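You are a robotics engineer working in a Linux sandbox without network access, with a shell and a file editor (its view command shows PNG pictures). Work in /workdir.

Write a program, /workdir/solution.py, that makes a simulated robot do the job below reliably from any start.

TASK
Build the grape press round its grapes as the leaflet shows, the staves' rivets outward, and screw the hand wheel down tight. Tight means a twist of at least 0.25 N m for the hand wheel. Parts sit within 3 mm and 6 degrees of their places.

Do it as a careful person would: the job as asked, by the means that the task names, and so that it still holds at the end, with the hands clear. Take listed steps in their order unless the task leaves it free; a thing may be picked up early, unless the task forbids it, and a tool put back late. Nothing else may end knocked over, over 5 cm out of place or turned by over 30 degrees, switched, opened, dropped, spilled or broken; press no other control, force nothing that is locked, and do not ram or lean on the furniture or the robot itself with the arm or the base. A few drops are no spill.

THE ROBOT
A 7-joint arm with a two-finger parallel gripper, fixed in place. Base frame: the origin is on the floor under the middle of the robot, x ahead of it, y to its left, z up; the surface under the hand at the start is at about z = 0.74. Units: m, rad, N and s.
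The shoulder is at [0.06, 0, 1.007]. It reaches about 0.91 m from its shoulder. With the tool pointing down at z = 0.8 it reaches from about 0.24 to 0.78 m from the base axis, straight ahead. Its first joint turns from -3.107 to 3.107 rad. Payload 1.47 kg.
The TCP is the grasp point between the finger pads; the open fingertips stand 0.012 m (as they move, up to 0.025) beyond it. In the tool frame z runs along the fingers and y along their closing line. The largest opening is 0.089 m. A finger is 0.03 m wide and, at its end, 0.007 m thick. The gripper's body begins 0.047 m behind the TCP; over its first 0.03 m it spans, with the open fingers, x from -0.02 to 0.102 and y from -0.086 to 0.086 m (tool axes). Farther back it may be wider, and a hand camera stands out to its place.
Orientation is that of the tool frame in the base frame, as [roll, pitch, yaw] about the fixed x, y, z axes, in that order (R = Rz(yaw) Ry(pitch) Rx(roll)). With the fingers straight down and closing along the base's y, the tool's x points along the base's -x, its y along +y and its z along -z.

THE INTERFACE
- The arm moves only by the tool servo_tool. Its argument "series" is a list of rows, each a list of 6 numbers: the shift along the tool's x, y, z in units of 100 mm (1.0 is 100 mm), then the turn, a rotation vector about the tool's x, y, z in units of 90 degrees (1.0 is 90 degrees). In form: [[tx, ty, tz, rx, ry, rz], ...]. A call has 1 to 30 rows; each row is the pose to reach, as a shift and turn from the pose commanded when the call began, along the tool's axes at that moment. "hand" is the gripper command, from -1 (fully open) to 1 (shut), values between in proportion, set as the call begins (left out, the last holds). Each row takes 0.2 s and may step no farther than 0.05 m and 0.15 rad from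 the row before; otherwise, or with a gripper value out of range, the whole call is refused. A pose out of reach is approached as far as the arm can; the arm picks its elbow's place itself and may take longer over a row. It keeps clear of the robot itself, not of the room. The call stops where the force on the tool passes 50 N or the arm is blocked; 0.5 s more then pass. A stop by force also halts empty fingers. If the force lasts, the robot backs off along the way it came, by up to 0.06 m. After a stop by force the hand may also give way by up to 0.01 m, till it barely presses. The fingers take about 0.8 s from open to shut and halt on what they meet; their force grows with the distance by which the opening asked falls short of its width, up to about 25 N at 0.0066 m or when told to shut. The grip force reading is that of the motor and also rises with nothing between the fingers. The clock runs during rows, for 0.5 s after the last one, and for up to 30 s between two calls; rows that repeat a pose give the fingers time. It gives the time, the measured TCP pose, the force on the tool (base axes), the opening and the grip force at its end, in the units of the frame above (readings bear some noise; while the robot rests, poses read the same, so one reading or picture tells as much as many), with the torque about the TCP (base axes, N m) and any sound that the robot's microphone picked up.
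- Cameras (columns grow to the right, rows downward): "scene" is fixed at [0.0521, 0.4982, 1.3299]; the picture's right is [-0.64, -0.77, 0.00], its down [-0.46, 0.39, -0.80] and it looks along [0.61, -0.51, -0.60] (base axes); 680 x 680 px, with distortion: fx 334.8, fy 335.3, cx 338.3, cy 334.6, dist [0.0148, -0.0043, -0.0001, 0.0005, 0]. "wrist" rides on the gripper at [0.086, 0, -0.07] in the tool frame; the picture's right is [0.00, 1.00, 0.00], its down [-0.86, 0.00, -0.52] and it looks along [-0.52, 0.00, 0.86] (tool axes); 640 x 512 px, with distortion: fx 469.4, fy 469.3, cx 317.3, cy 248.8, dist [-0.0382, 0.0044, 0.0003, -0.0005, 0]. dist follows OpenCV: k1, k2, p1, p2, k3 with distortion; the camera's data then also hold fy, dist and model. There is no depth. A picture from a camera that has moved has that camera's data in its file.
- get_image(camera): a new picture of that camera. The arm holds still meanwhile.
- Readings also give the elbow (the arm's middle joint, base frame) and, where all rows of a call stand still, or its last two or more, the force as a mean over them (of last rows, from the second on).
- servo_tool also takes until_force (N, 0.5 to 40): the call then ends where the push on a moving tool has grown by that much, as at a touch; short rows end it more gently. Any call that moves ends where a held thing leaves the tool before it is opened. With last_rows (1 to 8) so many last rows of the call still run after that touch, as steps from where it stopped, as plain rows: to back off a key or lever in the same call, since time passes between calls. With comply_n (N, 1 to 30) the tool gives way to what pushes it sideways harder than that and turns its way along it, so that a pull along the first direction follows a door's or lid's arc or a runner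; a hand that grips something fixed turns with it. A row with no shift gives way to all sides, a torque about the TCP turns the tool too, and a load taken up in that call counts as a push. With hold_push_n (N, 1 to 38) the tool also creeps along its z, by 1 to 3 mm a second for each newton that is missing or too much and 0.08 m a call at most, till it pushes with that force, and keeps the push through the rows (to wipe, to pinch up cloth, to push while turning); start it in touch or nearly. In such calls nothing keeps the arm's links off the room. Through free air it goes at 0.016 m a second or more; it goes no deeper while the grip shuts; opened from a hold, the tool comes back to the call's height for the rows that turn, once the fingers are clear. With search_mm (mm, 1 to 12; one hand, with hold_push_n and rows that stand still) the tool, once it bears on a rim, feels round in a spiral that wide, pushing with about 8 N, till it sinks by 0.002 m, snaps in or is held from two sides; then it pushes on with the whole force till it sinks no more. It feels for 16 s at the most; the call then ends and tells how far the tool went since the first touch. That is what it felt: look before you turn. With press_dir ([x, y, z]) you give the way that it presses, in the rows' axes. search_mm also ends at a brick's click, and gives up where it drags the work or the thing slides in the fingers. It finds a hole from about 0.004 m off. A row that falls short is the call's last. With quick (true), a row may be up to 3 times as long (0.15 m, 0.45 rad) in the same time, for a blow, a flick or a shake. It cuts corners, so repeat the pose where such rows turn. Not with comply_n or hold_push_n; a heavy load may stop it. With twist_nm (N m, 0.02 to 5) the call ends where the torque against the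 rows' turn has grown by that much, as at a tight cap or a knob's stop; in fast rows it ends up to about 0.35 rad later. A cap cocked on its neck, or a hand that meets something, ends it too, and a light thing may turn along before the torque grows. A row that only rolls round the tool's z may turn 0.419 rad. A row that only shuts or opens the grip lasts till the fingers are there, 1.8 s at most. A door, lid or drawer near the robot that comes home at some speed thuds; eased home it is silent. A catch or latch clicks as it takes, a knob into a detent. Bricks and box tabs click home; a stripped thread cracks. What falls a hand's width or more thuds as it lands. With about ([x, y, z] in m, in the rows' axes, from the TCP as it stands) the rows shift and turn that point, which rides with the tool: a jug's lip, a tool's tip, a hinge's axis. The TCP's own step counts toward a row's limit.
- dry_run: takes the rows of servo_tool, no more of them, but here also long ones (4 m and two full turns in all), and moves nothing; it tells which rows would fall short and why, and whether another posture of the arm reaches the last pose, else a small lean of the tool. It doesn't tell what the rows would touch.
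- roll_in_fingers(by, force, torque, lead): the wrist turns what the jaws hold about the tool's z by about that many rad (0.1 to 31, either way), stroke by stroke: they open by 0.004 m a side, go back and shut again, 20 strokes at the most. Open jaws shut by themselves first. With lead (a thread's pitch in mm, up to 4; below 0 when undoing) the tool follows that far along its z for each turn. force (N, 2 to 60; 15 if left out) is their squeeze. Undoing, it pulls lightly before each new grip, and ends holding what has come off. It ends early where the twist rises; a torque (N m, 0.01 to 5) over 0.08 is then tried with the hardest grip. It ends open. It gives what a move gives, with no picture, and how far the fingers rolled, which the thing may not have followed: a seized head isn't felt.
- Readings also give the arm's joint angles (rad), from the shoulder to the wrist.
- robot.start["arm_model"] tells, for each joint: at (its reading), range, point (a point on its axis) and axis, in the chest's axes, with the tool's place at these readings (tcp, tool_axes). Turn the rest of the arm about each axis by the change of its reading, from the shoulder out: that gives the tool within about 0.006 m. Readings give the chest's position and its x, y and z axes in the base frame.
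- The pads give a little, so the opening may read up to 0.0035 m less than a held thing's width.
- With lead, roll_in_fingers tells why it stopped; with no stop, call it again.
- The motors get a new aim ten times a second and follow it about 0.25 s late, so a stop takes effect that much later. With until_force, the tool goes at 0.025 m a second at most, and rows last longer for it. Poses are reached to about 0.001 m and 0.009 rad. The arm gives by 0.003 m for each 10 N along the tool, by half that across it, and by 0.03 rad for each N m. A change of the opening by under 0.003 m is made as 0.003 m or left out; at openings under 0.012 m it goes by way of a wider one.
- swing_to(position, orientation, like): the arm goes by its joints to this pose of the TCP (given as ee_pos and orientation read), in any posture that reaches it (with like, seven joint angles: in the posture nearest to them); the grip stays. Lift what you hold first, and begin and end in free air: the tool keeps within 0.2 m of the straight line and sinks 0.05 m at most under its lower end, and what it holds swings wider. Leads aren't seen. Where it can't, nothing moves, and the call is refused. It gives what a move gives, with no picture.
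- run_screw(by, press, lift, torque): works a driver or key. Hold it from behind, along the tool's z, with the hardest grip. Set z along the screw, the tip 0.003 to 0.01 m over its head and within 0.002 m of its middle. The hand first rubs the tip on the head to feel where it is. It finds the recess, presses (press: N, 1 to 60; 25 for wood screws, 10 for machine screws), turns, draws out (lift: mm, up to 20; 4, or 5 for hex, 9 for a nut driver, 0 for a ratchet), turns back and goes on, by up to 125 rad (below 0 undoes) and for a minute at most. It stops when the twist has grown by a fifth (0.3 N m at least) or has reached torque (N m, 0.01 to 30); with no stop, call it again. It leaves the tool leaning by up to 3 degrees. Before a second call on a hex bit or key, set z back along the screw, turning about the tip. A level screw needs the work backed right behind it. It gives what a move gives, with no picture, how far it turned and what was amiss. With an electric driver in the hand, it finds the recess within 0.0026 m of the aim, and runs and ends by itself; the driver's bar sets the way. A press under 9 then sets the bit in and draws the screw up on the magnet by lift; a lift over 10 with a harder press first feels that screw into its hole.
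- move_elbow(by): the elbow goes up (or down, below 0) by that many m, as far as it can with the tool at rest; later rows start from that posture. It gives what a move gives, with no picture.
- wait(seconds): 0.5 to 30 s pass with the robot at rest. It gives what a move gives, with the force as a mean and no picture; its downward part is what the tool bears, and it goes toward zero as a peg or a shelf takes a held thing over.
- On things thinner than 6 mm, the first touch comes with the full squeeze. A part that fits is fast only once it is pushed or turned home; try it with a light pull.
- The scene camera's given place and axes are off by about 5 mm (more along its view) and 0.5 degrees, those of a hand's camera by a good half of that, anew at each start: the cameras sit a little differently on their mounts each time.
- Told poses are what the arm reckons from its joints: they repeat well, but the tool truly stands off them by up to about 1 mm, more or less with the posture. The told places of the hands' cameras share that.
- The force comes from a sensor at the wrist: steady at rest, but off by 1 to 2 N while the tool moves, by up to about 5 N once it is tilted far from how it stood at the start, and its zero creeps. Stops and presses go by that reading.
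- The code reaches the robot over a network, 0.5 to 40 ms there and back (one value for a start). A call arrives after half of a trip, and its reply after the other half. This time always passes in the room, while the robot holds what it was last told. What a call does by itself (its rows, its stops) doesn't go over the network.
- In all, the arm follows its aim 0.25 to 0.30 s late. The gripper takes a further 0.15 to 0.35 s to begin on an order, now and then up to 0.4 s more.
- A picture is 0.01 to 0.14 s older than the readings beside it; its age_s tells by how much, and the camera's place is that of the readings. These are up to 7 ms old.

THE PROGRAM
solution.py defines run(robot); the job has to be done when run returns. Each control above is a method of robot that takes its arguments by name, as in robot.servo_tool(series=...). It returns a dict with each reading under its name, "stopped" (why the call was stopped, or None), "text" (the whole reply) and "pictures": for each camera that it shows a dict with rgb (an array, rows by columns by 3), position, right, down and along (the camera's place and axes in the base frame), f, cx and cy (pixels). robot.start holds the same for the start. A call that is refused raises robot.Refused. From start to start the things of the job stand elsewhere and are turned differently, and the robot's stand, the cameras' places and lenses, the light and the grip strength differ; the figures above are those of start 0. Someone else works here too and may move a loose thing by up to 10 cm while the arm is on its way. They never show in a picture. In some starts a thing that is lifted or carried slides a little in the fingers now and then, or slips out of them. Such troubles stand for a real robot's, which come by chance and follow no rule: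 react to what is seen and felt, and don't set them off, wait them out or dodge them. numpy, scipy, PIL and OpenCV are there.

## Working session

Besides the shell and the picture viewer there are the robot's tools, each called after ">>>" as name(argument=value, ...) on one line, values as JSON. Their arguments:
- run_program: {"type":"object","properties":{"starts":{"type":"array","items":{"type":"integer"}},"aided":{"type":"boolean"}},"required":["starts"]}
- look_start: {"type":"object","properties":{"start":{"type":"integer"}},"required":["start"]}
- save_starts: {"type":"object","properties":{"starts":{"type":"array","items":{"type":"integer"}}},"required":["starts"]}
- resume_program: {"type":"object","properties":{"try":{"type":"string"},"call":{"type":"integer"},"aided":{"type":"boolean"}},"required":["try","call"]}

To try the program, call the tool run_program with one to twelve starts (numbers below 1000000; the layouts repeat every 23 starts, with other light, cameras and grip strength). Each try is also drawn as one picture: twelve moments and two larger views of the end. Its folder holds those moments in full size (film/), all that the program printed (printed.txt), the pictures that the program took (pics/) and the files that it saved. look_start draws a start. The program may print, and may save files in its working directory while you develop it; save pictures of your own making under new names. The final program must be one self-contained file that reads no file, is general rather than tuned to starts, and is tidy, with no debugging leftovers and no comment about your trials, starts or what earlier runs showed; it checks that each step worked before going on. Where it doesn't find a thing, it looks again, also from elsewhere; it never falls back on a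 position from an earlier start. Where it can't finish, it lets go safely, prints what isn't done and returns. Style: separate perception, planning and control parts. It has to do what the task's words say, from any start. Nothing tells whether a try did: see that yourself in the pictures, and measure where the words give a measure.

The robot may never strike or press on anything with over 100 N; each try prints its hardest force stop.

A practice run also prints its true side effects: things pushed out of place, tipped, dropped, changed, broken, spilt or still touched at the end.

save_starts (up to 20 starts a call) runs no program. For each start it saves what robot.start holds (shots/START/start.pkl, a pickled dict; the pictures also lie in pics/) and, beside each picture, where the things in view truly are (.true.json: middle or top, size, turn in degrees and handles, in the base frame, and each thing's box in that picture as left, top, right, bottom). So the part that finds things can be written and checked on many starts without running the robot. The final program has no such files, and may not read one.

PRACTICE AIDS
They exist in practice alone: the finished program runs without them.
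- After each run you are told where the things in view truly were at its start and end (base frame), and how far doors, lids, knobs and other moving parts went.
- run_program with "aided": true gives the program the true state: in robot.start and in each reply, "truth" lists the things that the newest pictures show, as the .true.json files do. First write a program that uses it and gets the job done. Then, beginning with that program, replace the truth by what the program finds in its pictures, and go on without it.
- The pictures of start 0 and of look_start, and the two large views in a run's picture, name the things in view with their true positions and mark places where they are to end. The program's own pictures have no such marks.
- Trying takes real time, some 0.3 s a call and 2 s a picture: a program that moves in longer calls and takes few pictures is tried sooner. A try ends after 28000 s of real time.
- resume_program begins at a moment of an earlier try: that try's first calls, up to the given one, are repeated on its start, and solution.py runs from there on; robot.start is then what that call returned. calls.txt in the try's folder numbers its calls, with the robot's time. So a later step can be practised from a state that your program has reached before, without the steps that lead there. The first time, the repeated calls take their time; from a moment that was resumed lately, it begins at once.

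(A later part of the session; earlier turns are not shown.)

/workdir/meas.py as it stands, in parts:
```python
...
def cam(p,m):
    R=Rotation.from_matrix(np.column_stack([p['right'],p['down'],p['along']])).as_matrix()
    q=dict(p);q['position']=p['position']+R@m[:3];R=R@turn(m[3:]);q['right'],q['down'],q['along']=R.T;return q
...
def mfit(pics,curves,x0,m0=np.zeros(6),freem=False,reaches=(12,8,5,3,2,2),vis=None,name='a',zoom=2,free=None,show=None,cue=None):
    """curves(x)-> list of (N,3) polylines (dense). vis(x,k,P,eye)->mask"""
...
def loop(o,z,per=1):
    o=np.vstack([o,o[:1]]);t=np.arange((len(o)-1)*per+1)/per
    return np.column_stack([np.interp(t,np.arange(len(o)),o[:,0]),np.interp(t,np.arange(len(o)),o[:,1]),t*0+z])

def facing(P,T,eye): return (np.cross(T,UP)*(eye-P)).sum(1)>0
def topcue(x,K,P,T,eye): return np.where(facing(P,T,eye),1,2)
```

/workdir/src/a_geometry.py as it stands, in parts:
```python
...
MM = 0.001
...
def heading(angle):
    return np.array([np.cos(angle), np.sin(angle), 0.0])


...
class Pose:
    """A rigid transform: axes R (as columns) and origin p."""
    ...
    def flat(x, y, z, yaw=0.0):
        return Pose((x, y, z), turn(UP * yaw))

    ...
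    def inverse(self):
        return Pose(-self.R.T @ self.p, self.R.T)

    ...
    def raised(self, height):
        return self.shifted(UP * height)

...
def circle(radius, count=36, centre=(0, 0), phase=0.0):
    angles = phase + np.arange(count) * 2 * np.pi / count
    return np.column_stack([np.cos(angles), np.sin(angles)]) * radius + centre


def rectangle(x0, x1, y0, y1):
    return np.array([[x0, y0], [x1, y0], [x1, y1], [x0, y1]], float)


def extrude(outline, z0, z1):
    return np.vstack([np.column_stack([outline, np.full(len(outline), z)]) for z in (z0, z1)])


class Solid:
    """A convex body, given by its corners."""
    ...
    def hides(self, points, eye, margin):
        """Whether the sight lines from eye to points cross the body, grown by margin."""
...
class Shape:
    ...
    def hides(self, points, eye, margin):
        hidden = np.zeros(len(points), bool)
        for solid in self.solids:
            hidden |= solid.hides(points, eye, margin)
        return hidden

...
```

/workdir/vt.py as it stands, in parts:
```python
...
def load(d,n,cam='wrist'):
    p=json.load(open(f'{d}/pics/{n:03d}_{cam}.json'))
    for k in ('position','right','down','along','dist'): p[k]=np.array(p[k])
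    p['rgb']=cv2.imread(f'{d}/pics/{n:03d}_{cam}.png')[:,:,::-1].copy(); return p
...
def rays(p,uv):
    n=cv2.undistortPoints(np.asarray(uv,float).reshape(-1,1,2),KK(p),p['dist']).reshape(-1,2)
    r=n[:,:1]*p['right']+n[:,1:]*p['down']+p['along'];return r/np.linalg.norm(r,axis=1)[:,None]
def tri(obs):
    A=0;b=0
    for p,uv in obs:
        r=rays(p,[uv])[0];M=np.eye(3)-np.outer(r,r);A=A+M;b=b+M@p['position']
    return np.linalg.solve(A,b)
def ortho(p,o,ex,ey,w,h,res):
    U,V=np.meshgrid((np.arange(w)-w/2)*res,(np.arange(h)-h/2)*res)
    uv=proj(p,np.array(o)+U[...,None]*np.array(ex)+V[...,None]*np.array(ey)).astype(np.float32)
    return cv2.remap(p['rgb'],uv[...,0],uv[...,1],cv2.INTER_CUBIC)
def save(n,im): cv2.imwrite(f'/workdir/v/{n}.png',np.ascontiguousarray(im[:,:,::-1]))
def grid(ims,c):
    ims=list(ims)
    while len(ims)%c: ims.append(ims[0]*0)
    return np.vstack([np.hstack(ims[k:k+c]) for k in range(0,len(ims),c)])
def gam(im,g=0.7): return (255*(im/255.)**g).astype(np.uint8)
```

View /workdir/v/a.png

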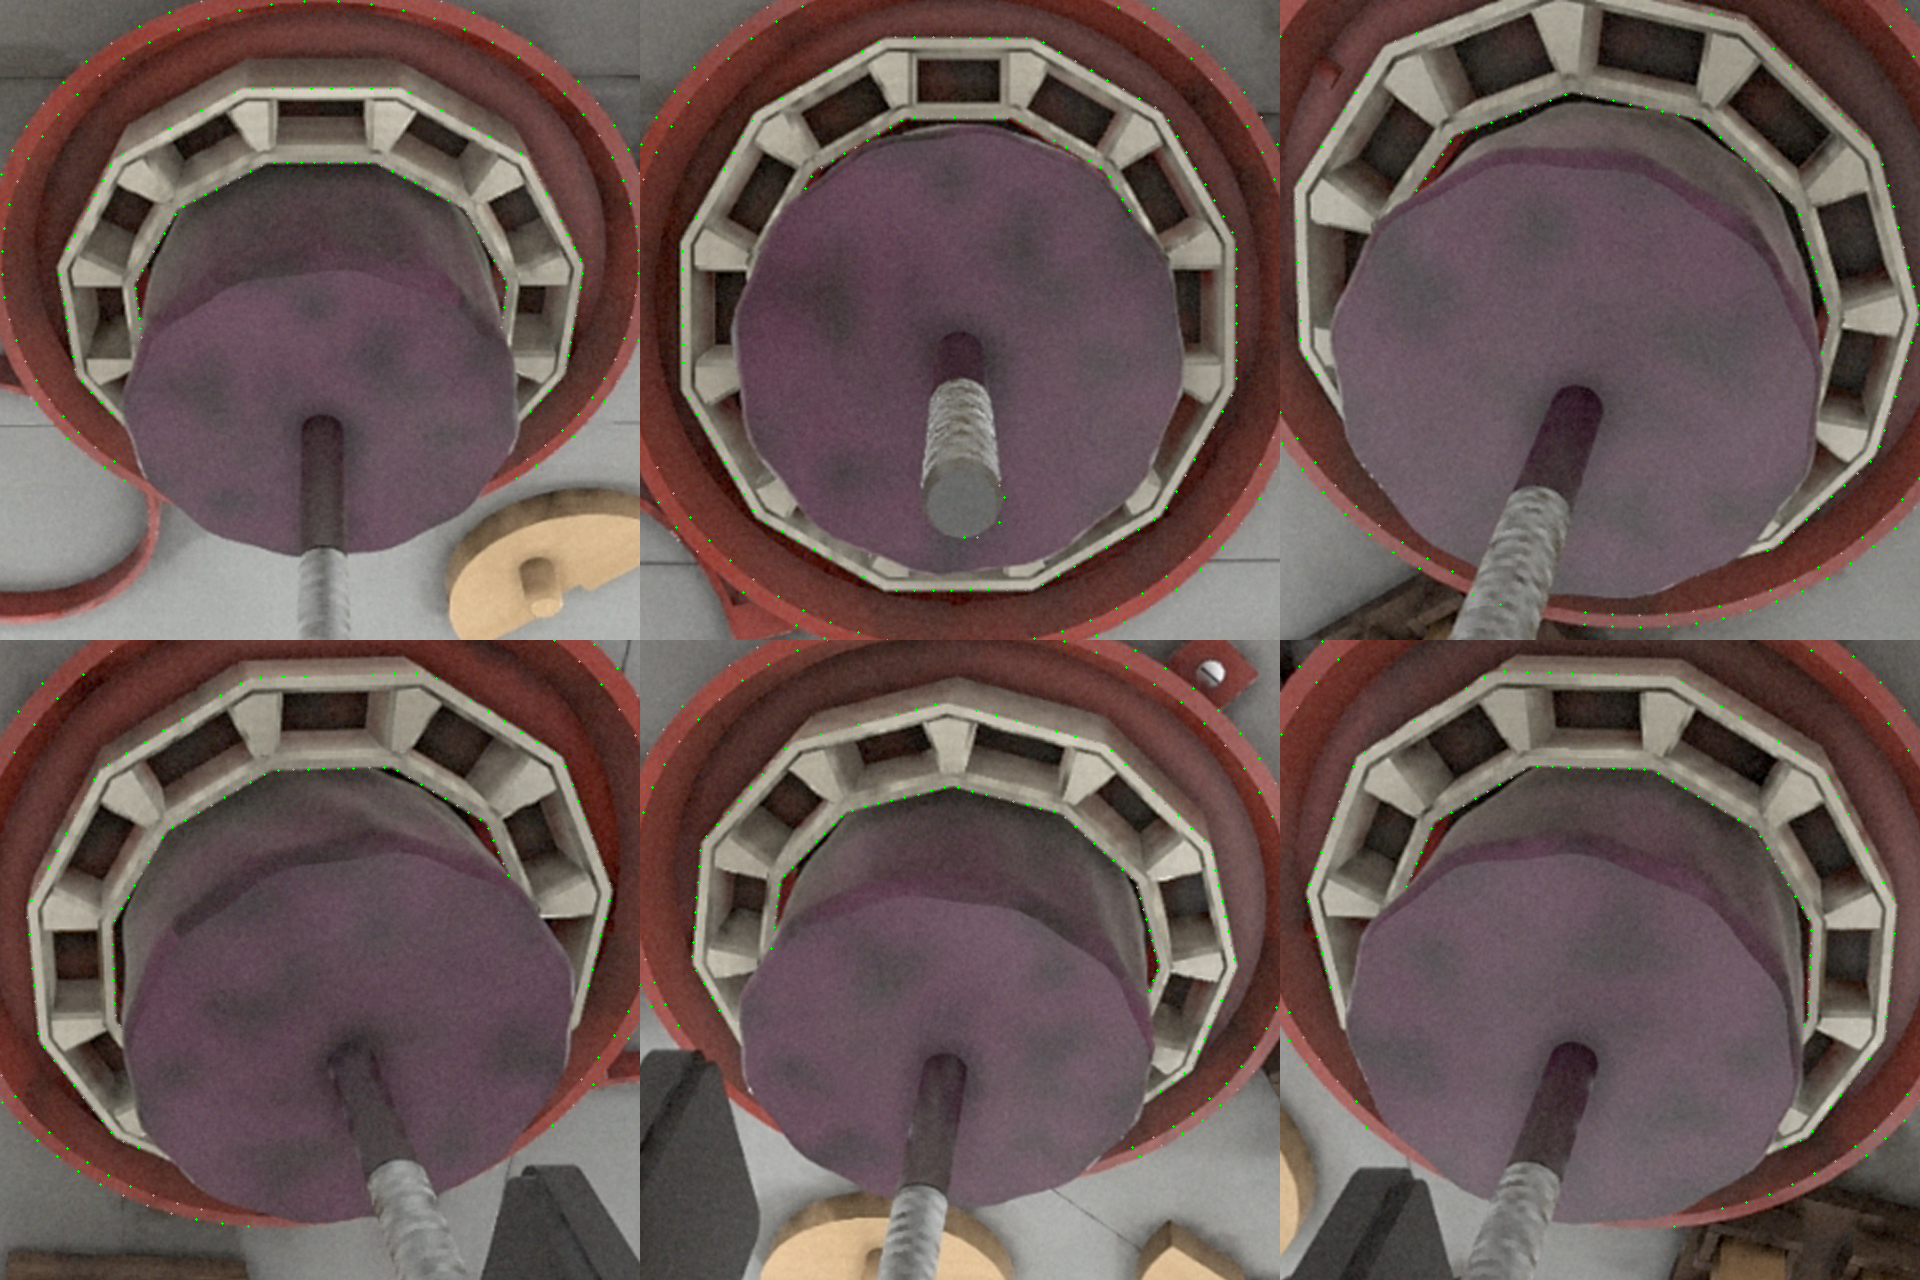

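```bash
cd /workdir; python3 - <<'E'
from meas import *
d='runs/004_start0';m=np.load('m0.npy')
L=lambda *n:[load(d,k) for k in n]
def footvis(nb): return lambda x,K,P,T,eye:~np.isin(K,nb)|facing(P,T,eye)
def cuef(nb,dark=()): return lambda x,K,P,T,eye:np.where(np.isin(K,dark),-1,np.where(np.isin(K,nb),2,topcue(x,K,P,T,eye)))
out=[]
def keep(): out.append(cv2.imread('v/a.png')[:,:,::-1])
def hoop(x):
    T=Pose.flat(x[0],x[1],0,x[2]);lug=np.array([[x[3]+.001,-x[6]],[x[5],-x[6]],[x[5],x[6]],[x[3]+.001,x[6]]])
    return [T(loop(circle(x[3],90),x[4])),T(loop(lug,x[4],6)[:19]),T(loop(-lug,x[4],6)[:19]),T(loop(circle(x[7],90)[::-1],x[4])),T(loop(circle(x[3],90),x[8]))]
print('hoop');mfit(L(90,95,100),hoop,[.414,.199,1.85,.0775,.756,.096,.007,.074,.74],m,vis=footvis([4]),cue=cuef([4]),reaches=(5,3,2,2,1.5));keep()
def plate(x):
    T=Pose.flat(x[0],x[1],0,x[2]);a=np.linspace(-1,1,50)*np.arccos(x[5]/x[3]);arc=np.c_[np.cos(a),np.sin(a)]*x[3]
    ln=np.array([arc[-1],[x[5],x[6]],[x[7],x[6]],[x[7],-x[6]],[x[5],-x[6]],arc[0]])
    return [T(loop(arc,x[4])[:-1]),T(loop(ln,x[4],6)[:31]),T(loop(circle(x[8],20,(x[9],0)),x[10])),T(loop(arc,x[11])[:-1])]
c=np.array([.374,-.05])-heading(np.radians(41))[:2]*.03
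print('plate');mfit(L(105,110,115),plate,[*c,np.radians(41),.06,.753,.001,.008,.008,.007,.0325,.777,.74],m,vis=footvis([3]),cue=lambda x,K,P,T,e:np.where(K==2,1,cuef([3])(x,K,P,T,e)),reaches=(10,6,4,3,2,2,1.5));keep()
def box(x):
    T=Pose.flat(x[0],x[1],0,x[2]);r=rectangle(-x[3],x[3],-x[4],x[4])
    return [T(loop(r,x[5],15)),T(loop(r,x[6],15))]+([T(loop(circle(x[7],24),x[5]))] if len(x)>7 else [])
print('dark');mfit(L(120,124,130),box,[.564,-.414,np.radians(132),.044,.012,.764,.74],m,vis=footvis([1]),cue=cuef([1]),reaches=(6,4,3,2,2,1.5));keep()
P=L(134,139);c=tri([(cam(P[0],m),(160+237/2,120+(1363-1024)/2)),(cam(P[1],m),(160+(849-640)/2,120+(1244-1024)/2))]);print(c)
a=tri([(cam(P[0],m),(160+217/2,120+(1099-1024)/2)),(cam(P[1],m),(160+(1122-640)/2,120+(1206-1024)/2))]);b=tri([(cam(P[0],m),(160+413/2,120+(1165-1024)/2)),(cam(P[1],m),(160+(1058-640)/2,120+(1377-1024)/2))]);e=(a+b)/2-c
print('cross');mfit(L(134,139,144),box,[c[0],c[1],np.arctan2(e[1],e[0]),.042,.018,c[2],.74,.0075],m,vis=footvis([1]),cue=cuef([1],[2]),reaches=(6,4,3,2,2,1.5));keep()
q=cam(load(d,154),m);r=rays(q,[(160+(1563-1280)/2,120+(1270-1024)/2)])[0];c=q['position']+r*(0.752-q['position'][2])/r[2]
def wash(x): return [loop(circle(x[2],36,x[:2]),x[3]),loop(circle(x[2],36,x[:2]),x[4]),loop(circle(x[5],24,x[:2]),x[6])]
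print('washer');mfit(L(149,154,158)+[load('runs/003_start0',32)],wash,[c[0],c[1],.018,.752,.74,.007,.751],m,vis=footvis([1]),cue=cuef([1],[2]),reaches=(10,6,4,3,2,2,1.5),show=3);keep()
cr=lambda im,k:im[:,640*k:640*k+640]
save('a',grid([cr(out[0],0),cr(out[1],1),cr(out[2],1),cr(out[4],2)]+[cv2.resize(gam(load(d,n)['rgb'])[90:410,160:480],(640,640),interpolation=cv2.INTER_CUBIC) for n in (163,167)],3))
E
```

```text
hoop
n 646 mad 0.372 x(mm) [ 414.3   197.97 1865.75   76.1   756.28   93.78    6.75   72.15  742.29] mount [-2.18  2.38  2.6  -2.7  10.64 -3.57]
plate
n 324 mad 0.325 x(mm) [352.7  -70.19 734.16  57.99 756.32   1.38   8.17   8.48   6.39  31.39 776.91 741.49] mount [-2.18  2.38  2.6  -2.7  10.64 -3.57]
dark
n 208 mad 0.259 x(mm) [ 563.59 -414.38 2311.69   42.63   11.49  763.23  741.1 ] mount [-2.18  2.38  2.6  -2.7  10.64 -3.57]
[ 0.466  -0.361   0.7629]
cross
n 273 mad 0.173 x(mm) [  465.55  -361.21 -1065.98    40.7     17.38   762.16   741.11     7.25] mount [-2.18  2.38  2.6  -2.7  10.64 -3.57]
washer
n 205 mad 0.258 x(mm) [506.22 431.8   16.87 754.95 741.05   6.75 753.7 ] mount [-2.18  2.38  2.6  -2.7  10.64 -3.57]
```

View /workdir/v/a.png

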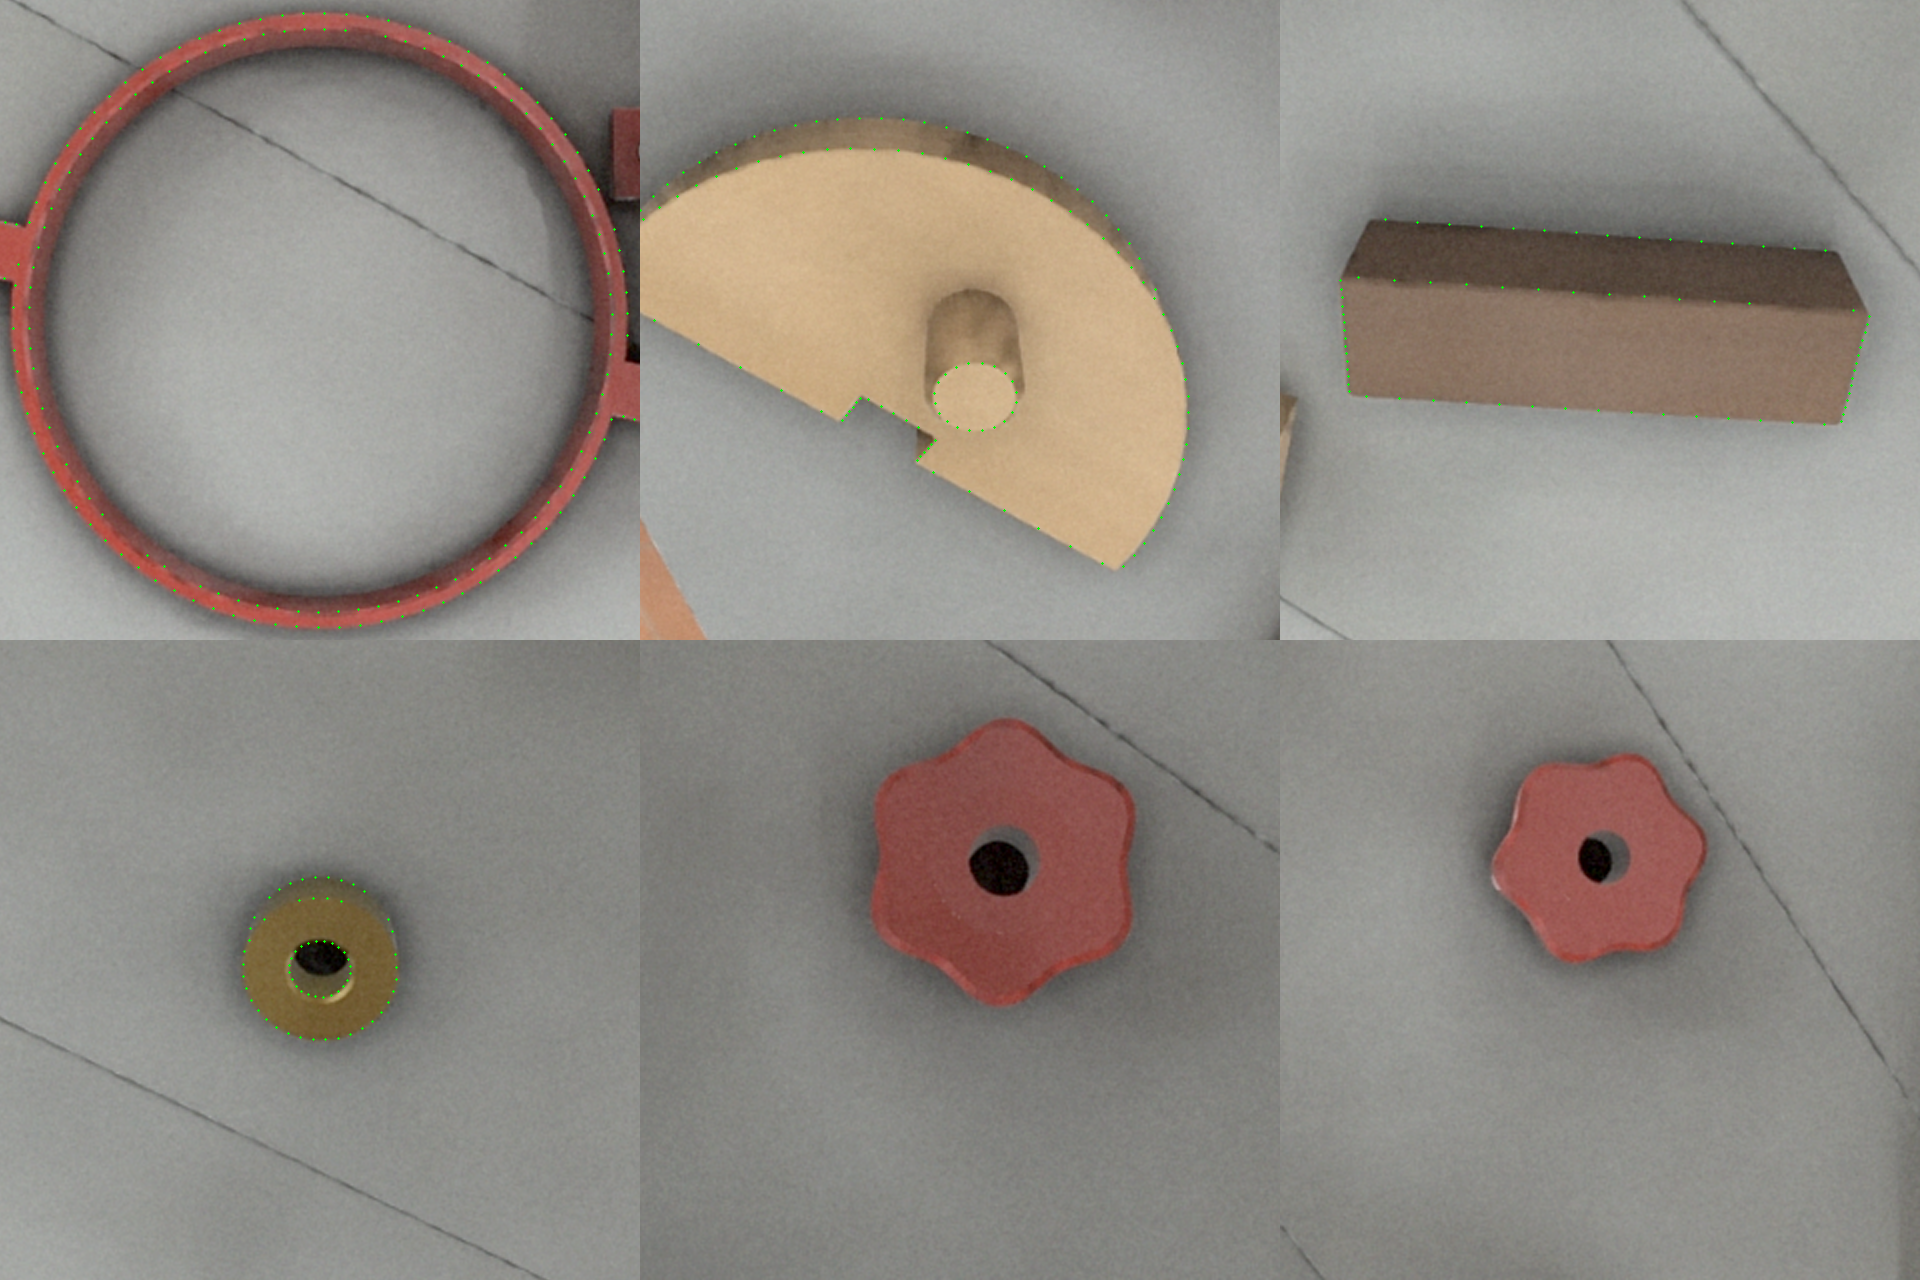

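```bash
cd /workdir; cat > /tmp/m2.py <<'E'
from meas import *
d='runs/004_start0'
pics=[load(d,n) for n in (63,84,70,77,65,67,72,75,79,82)]+[load('runs/003_start0',n) for n in (23,27)]
def curves(x):
    cx,cy,yaw,ra,rz,tr,tz,sr,sz,tri_,ri,rzi=x;T=Pose.flat(cx,cy,0,yaw)
    return [T(loop(circle(ra/np.cos(np.pi/12),12,phase=np.pi/12),rz,8)),T(loop(circle(tr,72),tz)),T(loop(circle(sr,16),sz)),T(loop(circle(tri_,72),tz)),T(loop(circle(ri/np.cos(np.pi/12),12,phase=np.pi/12),rzi,8))]
def vis(x,K,P,T,eye):
    g=Solid(extrude(circle(0.056,24,x[:2]),0.78,0.847)); r=Solid(extrude(circle(0.085,24,x[:2]),0.78,0.806))
    g2=Solid(extrude(circle(0.052,24,x[:2]),0.78,0.847))
    return np.where(K==4,~g2.hides(P,eye,0),(K==2)|~(g.hides(P,eye,0)|((K!=0)&r.hides(P,eye,0))))
def cue(x,K,P,T,eye): return np.choose(K,[1,topcue(x,K,P,T,eye),0,-1,-1])
m=np.array([-2.3,2.46,-1.7,-2.52,11.07,-4.23])*MM
x,m=mfit(pics,curves,[0.551,0.049,0.009,0.081,0.799,0.108,0.791,0.005,0.938,0.103,0.058,0.799],m,vis=vis,cue=cue,show=1,freem=True,reaches=(3,2,2,1.5),free=[0,1,2,3,4,6,7,8,9,10,11])
np.save('m0.npy',m)
L=lambda *n:[load(d,k) for k in n]
def footvis(nb): return lambda x,K,P,T,eye:~np.isin(K,nb)|facing(P,T,eye)
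def cuef(nb,dark=()): return lambda x,K,P,T,eye:np.where(np.isin(K,dark),-1,np.where(np.isin(K,nb),2,topcue(x,K,P,T,eye)))
def hoop(x):
    T=Pose.flat(x[0],x[1],0,x[2]);lug=np.array([[x[3]+.001,-x[6]],[x[5],-x[6]],[x[5],x[6]],[x[3]+.001,x[6]]])
    return [T(loop(circle(x[3],90),x[4])),T(loop(lug,x[4],6)[:19]),T(loop(-lug,x[4],6)[:19]),T(loop(circle(x[7],90)[::-1],x[4])),T(loop(circle(x[3],90),x[8]))]
print('hoop');mfit(L(90,95,100),hoop,[.414,.199,1.85,.0775,.756,.096,.007,.074,.74],m,vis=footvis([4]),cue=cuef([4]),reaches=(5,3,2,2,1.5))
def plate(x):
    T=Pose.flat(x[0],x[1],0,x[2]);a=np.linspace(-1,1,50)*np.arccos(x[5]/x[3]);arc=np.c_[np.cos(a),np.sin(a)]*x[3]
    ln=np.array([arc[-1],[x[5],x[6]],[x[7],x[6]],[x[7],-x[6]],[x[5],-x[6]],arc[0]])
    return [T(loop(arc,x[4])[:-1]),T(loop(ln,x[4],6)[:31]),T(loop(circle(x[8],20,(x[9],0)),x[10])),T(loop(arc,x[11])[:-1])]
print('plate');mfit(L(105,110,115),plate,[.352,-.0705,.734,.0595,.756,.001,.008,.008,.0065,.032,.777,.74],m,vis=footvis([3]),cue=lambda x,K,P,T,e:np.where(K==2,1,cuef([3])(x,K,P,T,e)),reaches=(4,3,2,2,1.5))
def box(x):
    T=Pose.flat(x[0],x[1],0,x[2]);r=rectangle(-x[3],x[3],-x[4],x[4])
    return [T(loop(r,x[5],15)),T(loop(r,x[6],15))]+([T(loop(circle(x[7],24),x[5]))] if len(x)>7 else [])
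print('dark');mfit(L(120,124,130),box,[.564,-.414,np.radians(132),.044,.012,.764,.74],m,vis=footvis([1]),cue=cuef([1]),reaches=(6,4,3,2,2,1.5))
print('cross');mfit(L(134,139,144),box,[.4655,-.3612,-1.066,.042,.018,.762,.74,.0075],m,vis=footvis([1]),cue=cuef([1],[2]),reaches=(4,3,2,2,1.5))
def wash(x): return [loop(circle(x[2],36,x[:2]),x[3]),loop(circle(x[2],36,x[:2]),x[4]),loop(circle(x[5],24,x[:2]),x[6])]
print('washer');mfit(L(149,154,158)+[load('runs/003_start0',32)],wash,[.5062,.4318,.0173,.755,.74,.007,.7537],m,vis=footvis([1]),cue=cuef([1],[2]),reaches=(4,3,2,2,1.5),show=3)
W=L(163,167,171);c=tri([(cam(W[0],m),(160+(1004-640)/2,90+(861-640)/2)),(cam(W[1],m),(160+(1604-1280)/2,90+(857-640)/2))]);print(c)
q=cam(W[0],m);r=rays(q,[(160+(1004-640)/2,90+(718-640)/2)])[0];e=q['position']+r*(c[2]-q['position'][2])/r[2]-c
def wheel(x):
    a=np.arange(72)*np.pi/36;r=x[3]+x[4]*np.cos(6*a)+x[5]*np.cos(12*a);T=Pose.flat(x[0],x[1],0,x[2])
    return [T(loop(np.c_[r*np.cos(a),r*np.sin(a)],x[6])),T(loop(circle(x[7],24),x[8]))]
print('wheel');mfit(W,wheel,[c[0],c[1],np.arctan2(e[1],e[0]),.025,.002,0,c[2]-.002,.006,c[2]],m,cue=lambda x,K,P,T,e:K*0+np.where(K==0,2,-2),reaches=(6,4,3,2,2,1.5))
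r3='runs/003_start0'
up=lambda p,x0,y0,w:cv2.resize(gam(p['rgb'][::-1,::-1])[y0:y0+w,x0:x0+w],(800,800),interpolation=cv2.INTER_CUBIC)
save('a',grid([up(load(r3,37),110,150,360),up(load(r3,32),80,130,310)],2))
E
PYTHONPATH=. python3 /tmp/m2.py
```

```text
Traceback (most recent call last):
  File "/tmp/m2.py", line 1, in <module>
    from meas import *
  File "/workdir/meas.py", line 1, in <module>
    from vt import *
  File "/workdir/vt.py", line 1, in <module>
    import cv2,json,numpy as np
ModuleNotFoundError: No module named 'cv2'
```

View /workdir/v/a.png

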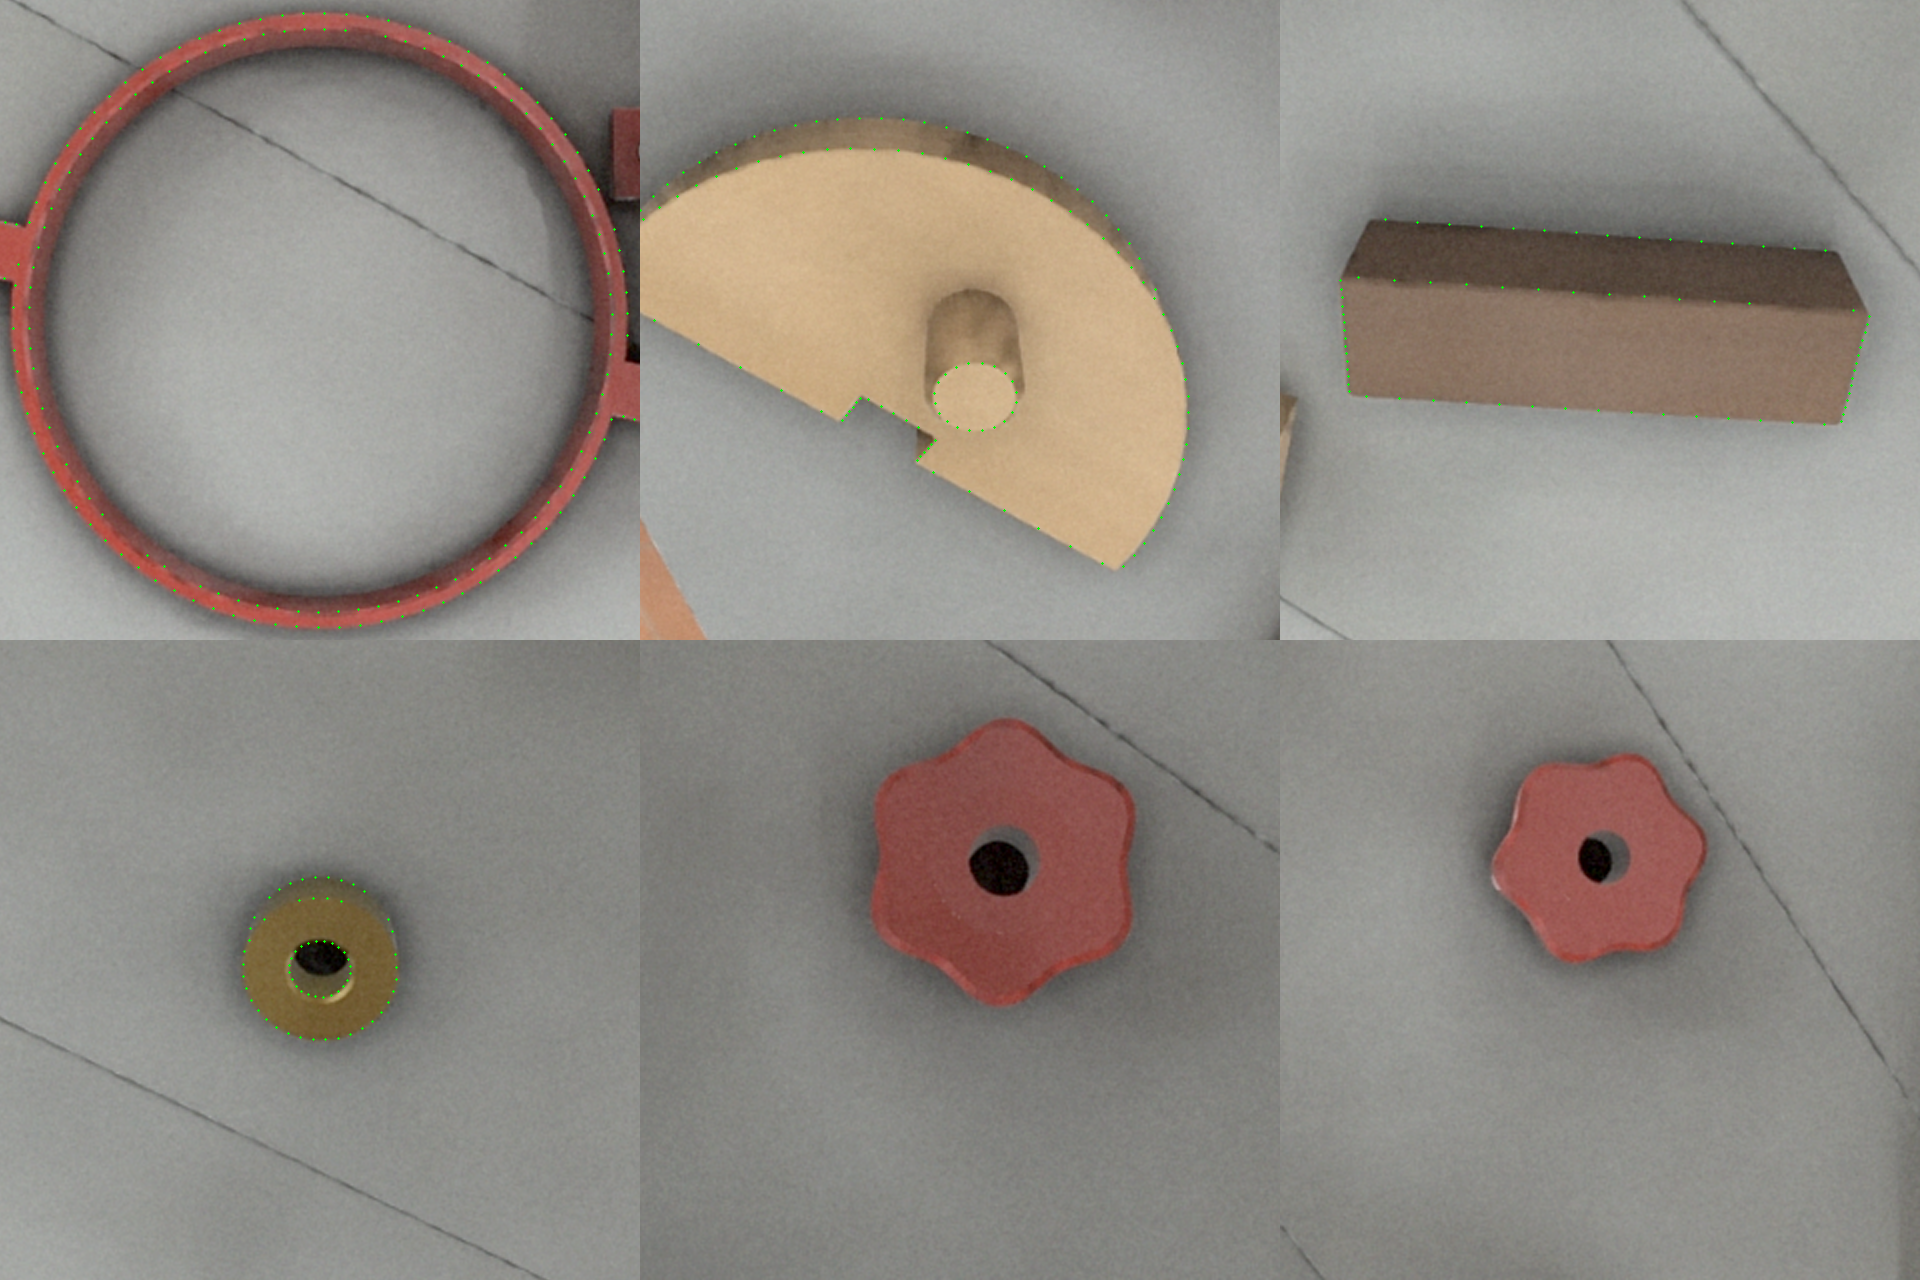

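```bash
cd /workdir; python3 - < /tmp/m2.py
```

```text
n 2716 mad 0.295 x(mm) [550.06  48.78  10.1   80.96 798.73 108.   790.54   5.   937.83 102.86  57.94 798.81] mount [-2.21  2.6  -1.5  -1.41 10.62 -3.52]
hoop
n 645 mad 0.379 x(mm) [ 414.35  197.98 1865.52   77.48  756.1    95.45    6.9    73.45  741.8 ] mount [-2.21  2.6  -1.5  -1.41 10.62 -3.52]
plate
n 324 mad 0.236 x(mm) [352.24 -70.61 733.91  59.32 756.33   1.36   8.38   8.61   6.53  32.09 777.52 740.95] mount [-2.21  2.6  -1.5  -1.41 10.62 -3.52]
dark
n 209 mad 0.267 x(mm) [ 563.6  -414.34 2311.93   43.67   11.76  763.47  740.7 ] mount [-2.21  2.6  -1.5  -1.41 10.62 -3.52]
cross
n 271 mad 0.185 x(mm) [  465.44  -360.73 -1065.92    41.71    17.81   762.34   740.71     7.42] mount [-2.21  2.6  -1.5  -1.41 10.62 -3.52]
washer
n 211 mad 0.356 x(mm) [506.16 431.84  17.32 754.98 740.69   6.83 752.89] mount [-2.21  2.6  -1.5  -1.41 10.62 -3.52]
[0.7308 0.4774 0.7651]
wheel
n 267 mad 0.347 x(mm) [731.2  477.57 598.95  25.2    1.97  -0.04 760.26   6.42 764.33] mount [-2.21  2.6  -1.5  -1.41 10.62 -3.52]
```

View /workdir/v/a.png

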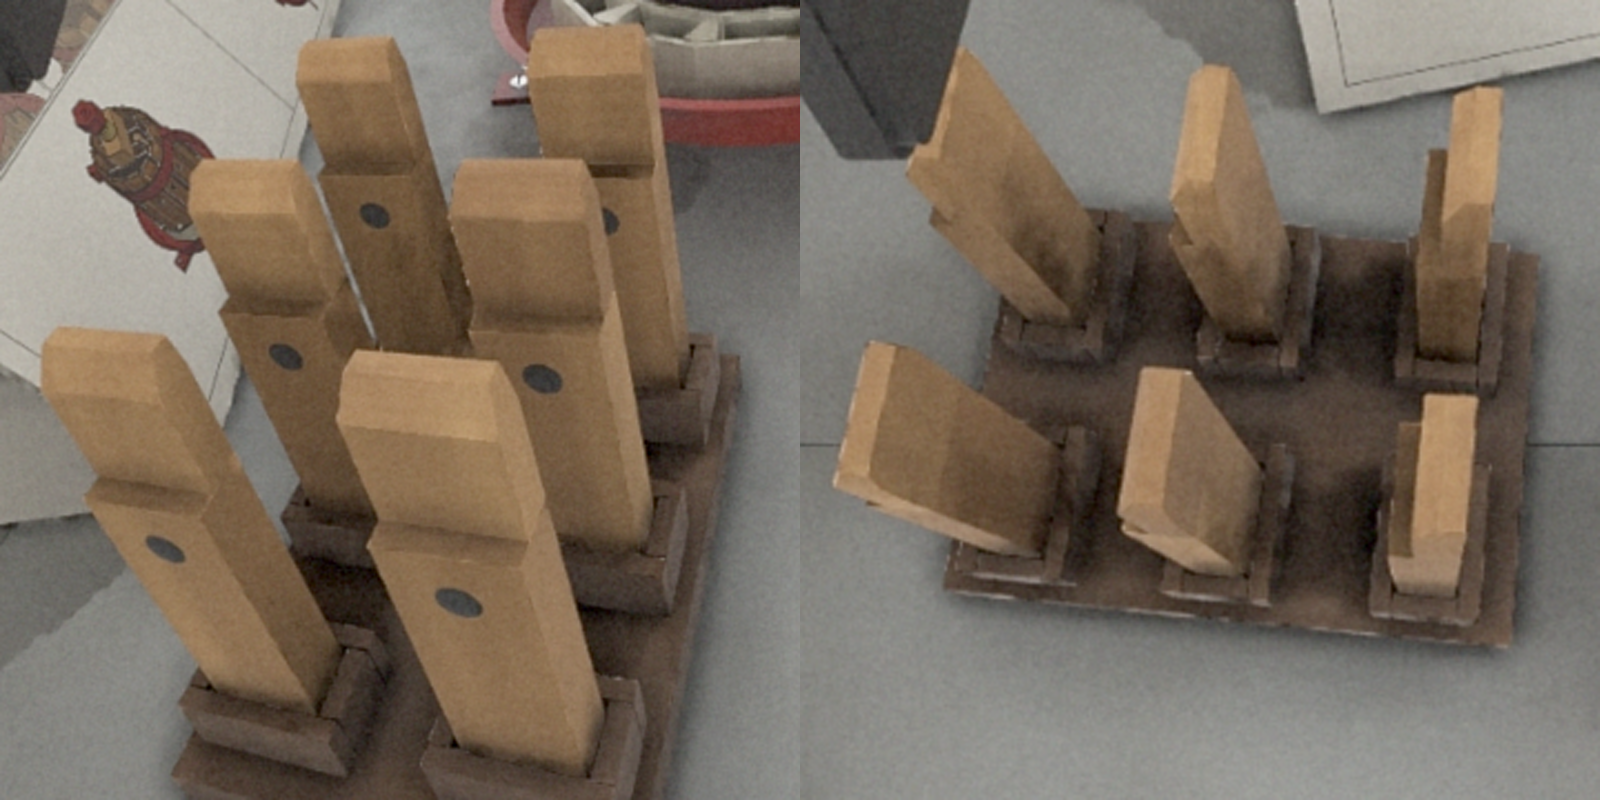

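```bash
cd /workdir; python3 - <<'E'
from meas import *
m=np.load('m0.npy');r3='runs/003_start0'
A=cam(load(r3,37),m);B=cam(load(r3,32),m)
a=lambda u,v:(639-(110+(u+.5)*.45-.5),511-(150+(v+.5)*.45-.5))
b=lambda u,v:(639-(80+(u-800+.5)*.3875-.5),511-(130+(v+.5)*.3875-.5))
def hit(q,uv,T,ax,val):
    I=T.inverse();o=I(q['position']);r=I.R@rays(q,[uv])[0];return ((o+r*(val*MM-o[ax])/r[ax])*1000).round(1)
T=Pose.flat(.5906,.3438,.752,np.radians(85))
print('shoulder',hit(A,a(369,545),T,0,7),hit(A,a(522,562),T,0,7),'rivet',hit(A,a(459,602),T,0,7),hit(A,a(483,606),T,0,7))
print('side',[hit(A,a(*p),T,1,13) for p in [(522,562),(527,541),(492,440),(587,775),(604,700),(520,400)]])
print('top',[hit(A,a(*p),T,2,110) for p in [(349,362),(497,373),(354,351),(499,361)]])
T2=Pose.flat(.5813,.2441,.752,np.radians(85))
print('top2',[hit(B,b(*p),T2,2,110) for p in [(1438,395),(1477,395),(1472,511),(1434,510)]])
print('sh2',[hit(B,b(*p),T2,2,80) for p in [(1400,423),(1423,424),(1391,557),(1412,558)]])
C=Pose.flat(.6148,.2915,.74,np.radians(85))
for z in (8,12): print('plate',z,[hit(B,b(*p),C,2,z) for p in [(946,585),(1512,640),(1537,254)]])
print('tri plate',(C.inverse()(tri([(B,b(1512,640)),(A,a(740,355))]))*1000).round(1))
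print('tri socket',(C.inverse()(tri([(B,b(1001,332)),(A,a(347,748))]))*1000).round(1))
for z in (26,30): print('socket',z,[hit(B,b(*p),T2.raised(-.012),2,z) for p in [(1370,612),(1477,619),(1490,468)]])
Tp=Pose.flat(.55006,.04878,.74,.0101);d='runs/004_start0'
Q=cam(load(d,84),m);o=gam(ortho(Q,Tp([0.069,0,0.0588]),[0,-1,0],[-1,0,0],600,400,0.0001))
Q=cam(load(d,63),m);o2=gam(ortho(Q,Tp([0.13,0,0.005]),[0,-1,0],[-1,0,0],600,400,0.0002))
Q=cam(load(r3,27),m);o3=gam(ortho(Q,Tp([0,0,0.15]),[0,0,1],[0,-1,0],600,400,0.0002))
Q=cam(load(r3,37),m);o4=gam(ortho(Q,Tp([-0.1,0,0.04]),[-1,0,0],[0,0,-1],600,400,0.0002))
Q=cam(load(r3,0),m);o5=gam(ortho(Q,Tp([-0.1,0,0.03]),[0,-1,0],[-1,0,0],600,400,0.0003))
Q=cam(load(r3,23),m);o6=gam(ortho(Q,Tp([0,0,0.103]),[0,-1,0],[-1,0,0],600,400,0.0003))
ims=[o,o2,o3,o4,o5,o6]
for im in ims:
    for k in range(0,600,50): cv2.line(im,(k,195),(k,205),(0,255,0),1)
    for k in range(0,400,50): cv2.line(im,(295,k),(305,k),(0,255,0),1)
save('a',grid(ims,3))
E
```

```text
shoulder [  7.  -11.3  81.2] [ 7.  14.5 83.5] rivet [ 7.   1.2 69.4] [ 7.   5.3 69.5]
side [array([ 4.6, 13. , 79.7]), array([ 1.4, 13. , 80.5]), array([  2.7,  13. , 105. ]), array([ 4.7, 13. , 11.8]), array([-9.9, 13. , 13.3]), array([ -8.2,  13. , 101.3])]
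top [array([ -4.5, -10.8, 110. ]), array([ -5. ,  12.3, 110. ]), array([ -6.8, -11. , 110. ]), array([ -7.3,  11.8, 110. ])]
top2 [array([ -1.5, -11.6, 110. ]), array([ -8. , -12.2, 110. ]), array([ -8.9,   7.3, 110. ]), array([ -2.7,   7.7, 110. ])]
sh2 [array([  5.8, -12.9,  80. ]), array([  1.4, -13.1,  80. ]), array([ 4.8, 12.6, 80. ]), array([ 0.9, 12.4, 80. ])]
plate 8 [array([70.8, 51.1,  8. ]), array([-73.8,  50.2,   8. ]), array([-72.6, -53. ,   8. ])]
plate 12 [array([69.2, 51.3, 12. ]), array([-73.6,  50.4,  12. ]), array([-72.4, -51.5,  12. ])]
tri plate [-73.7  51.   10.6]
tri socket [61.7 -9.4 25.5]
socket 26 [array([11.4, 18.8, 26. ]), array([-14. ,  17.9,  26. ]), array([-14. , -18.5,  26. ])]
socket 30 [array([11.1, 19. , 30. ]), array([-13.9,  18.2,  30. ]), array([-13.9, -17.7,  30. ])]
```

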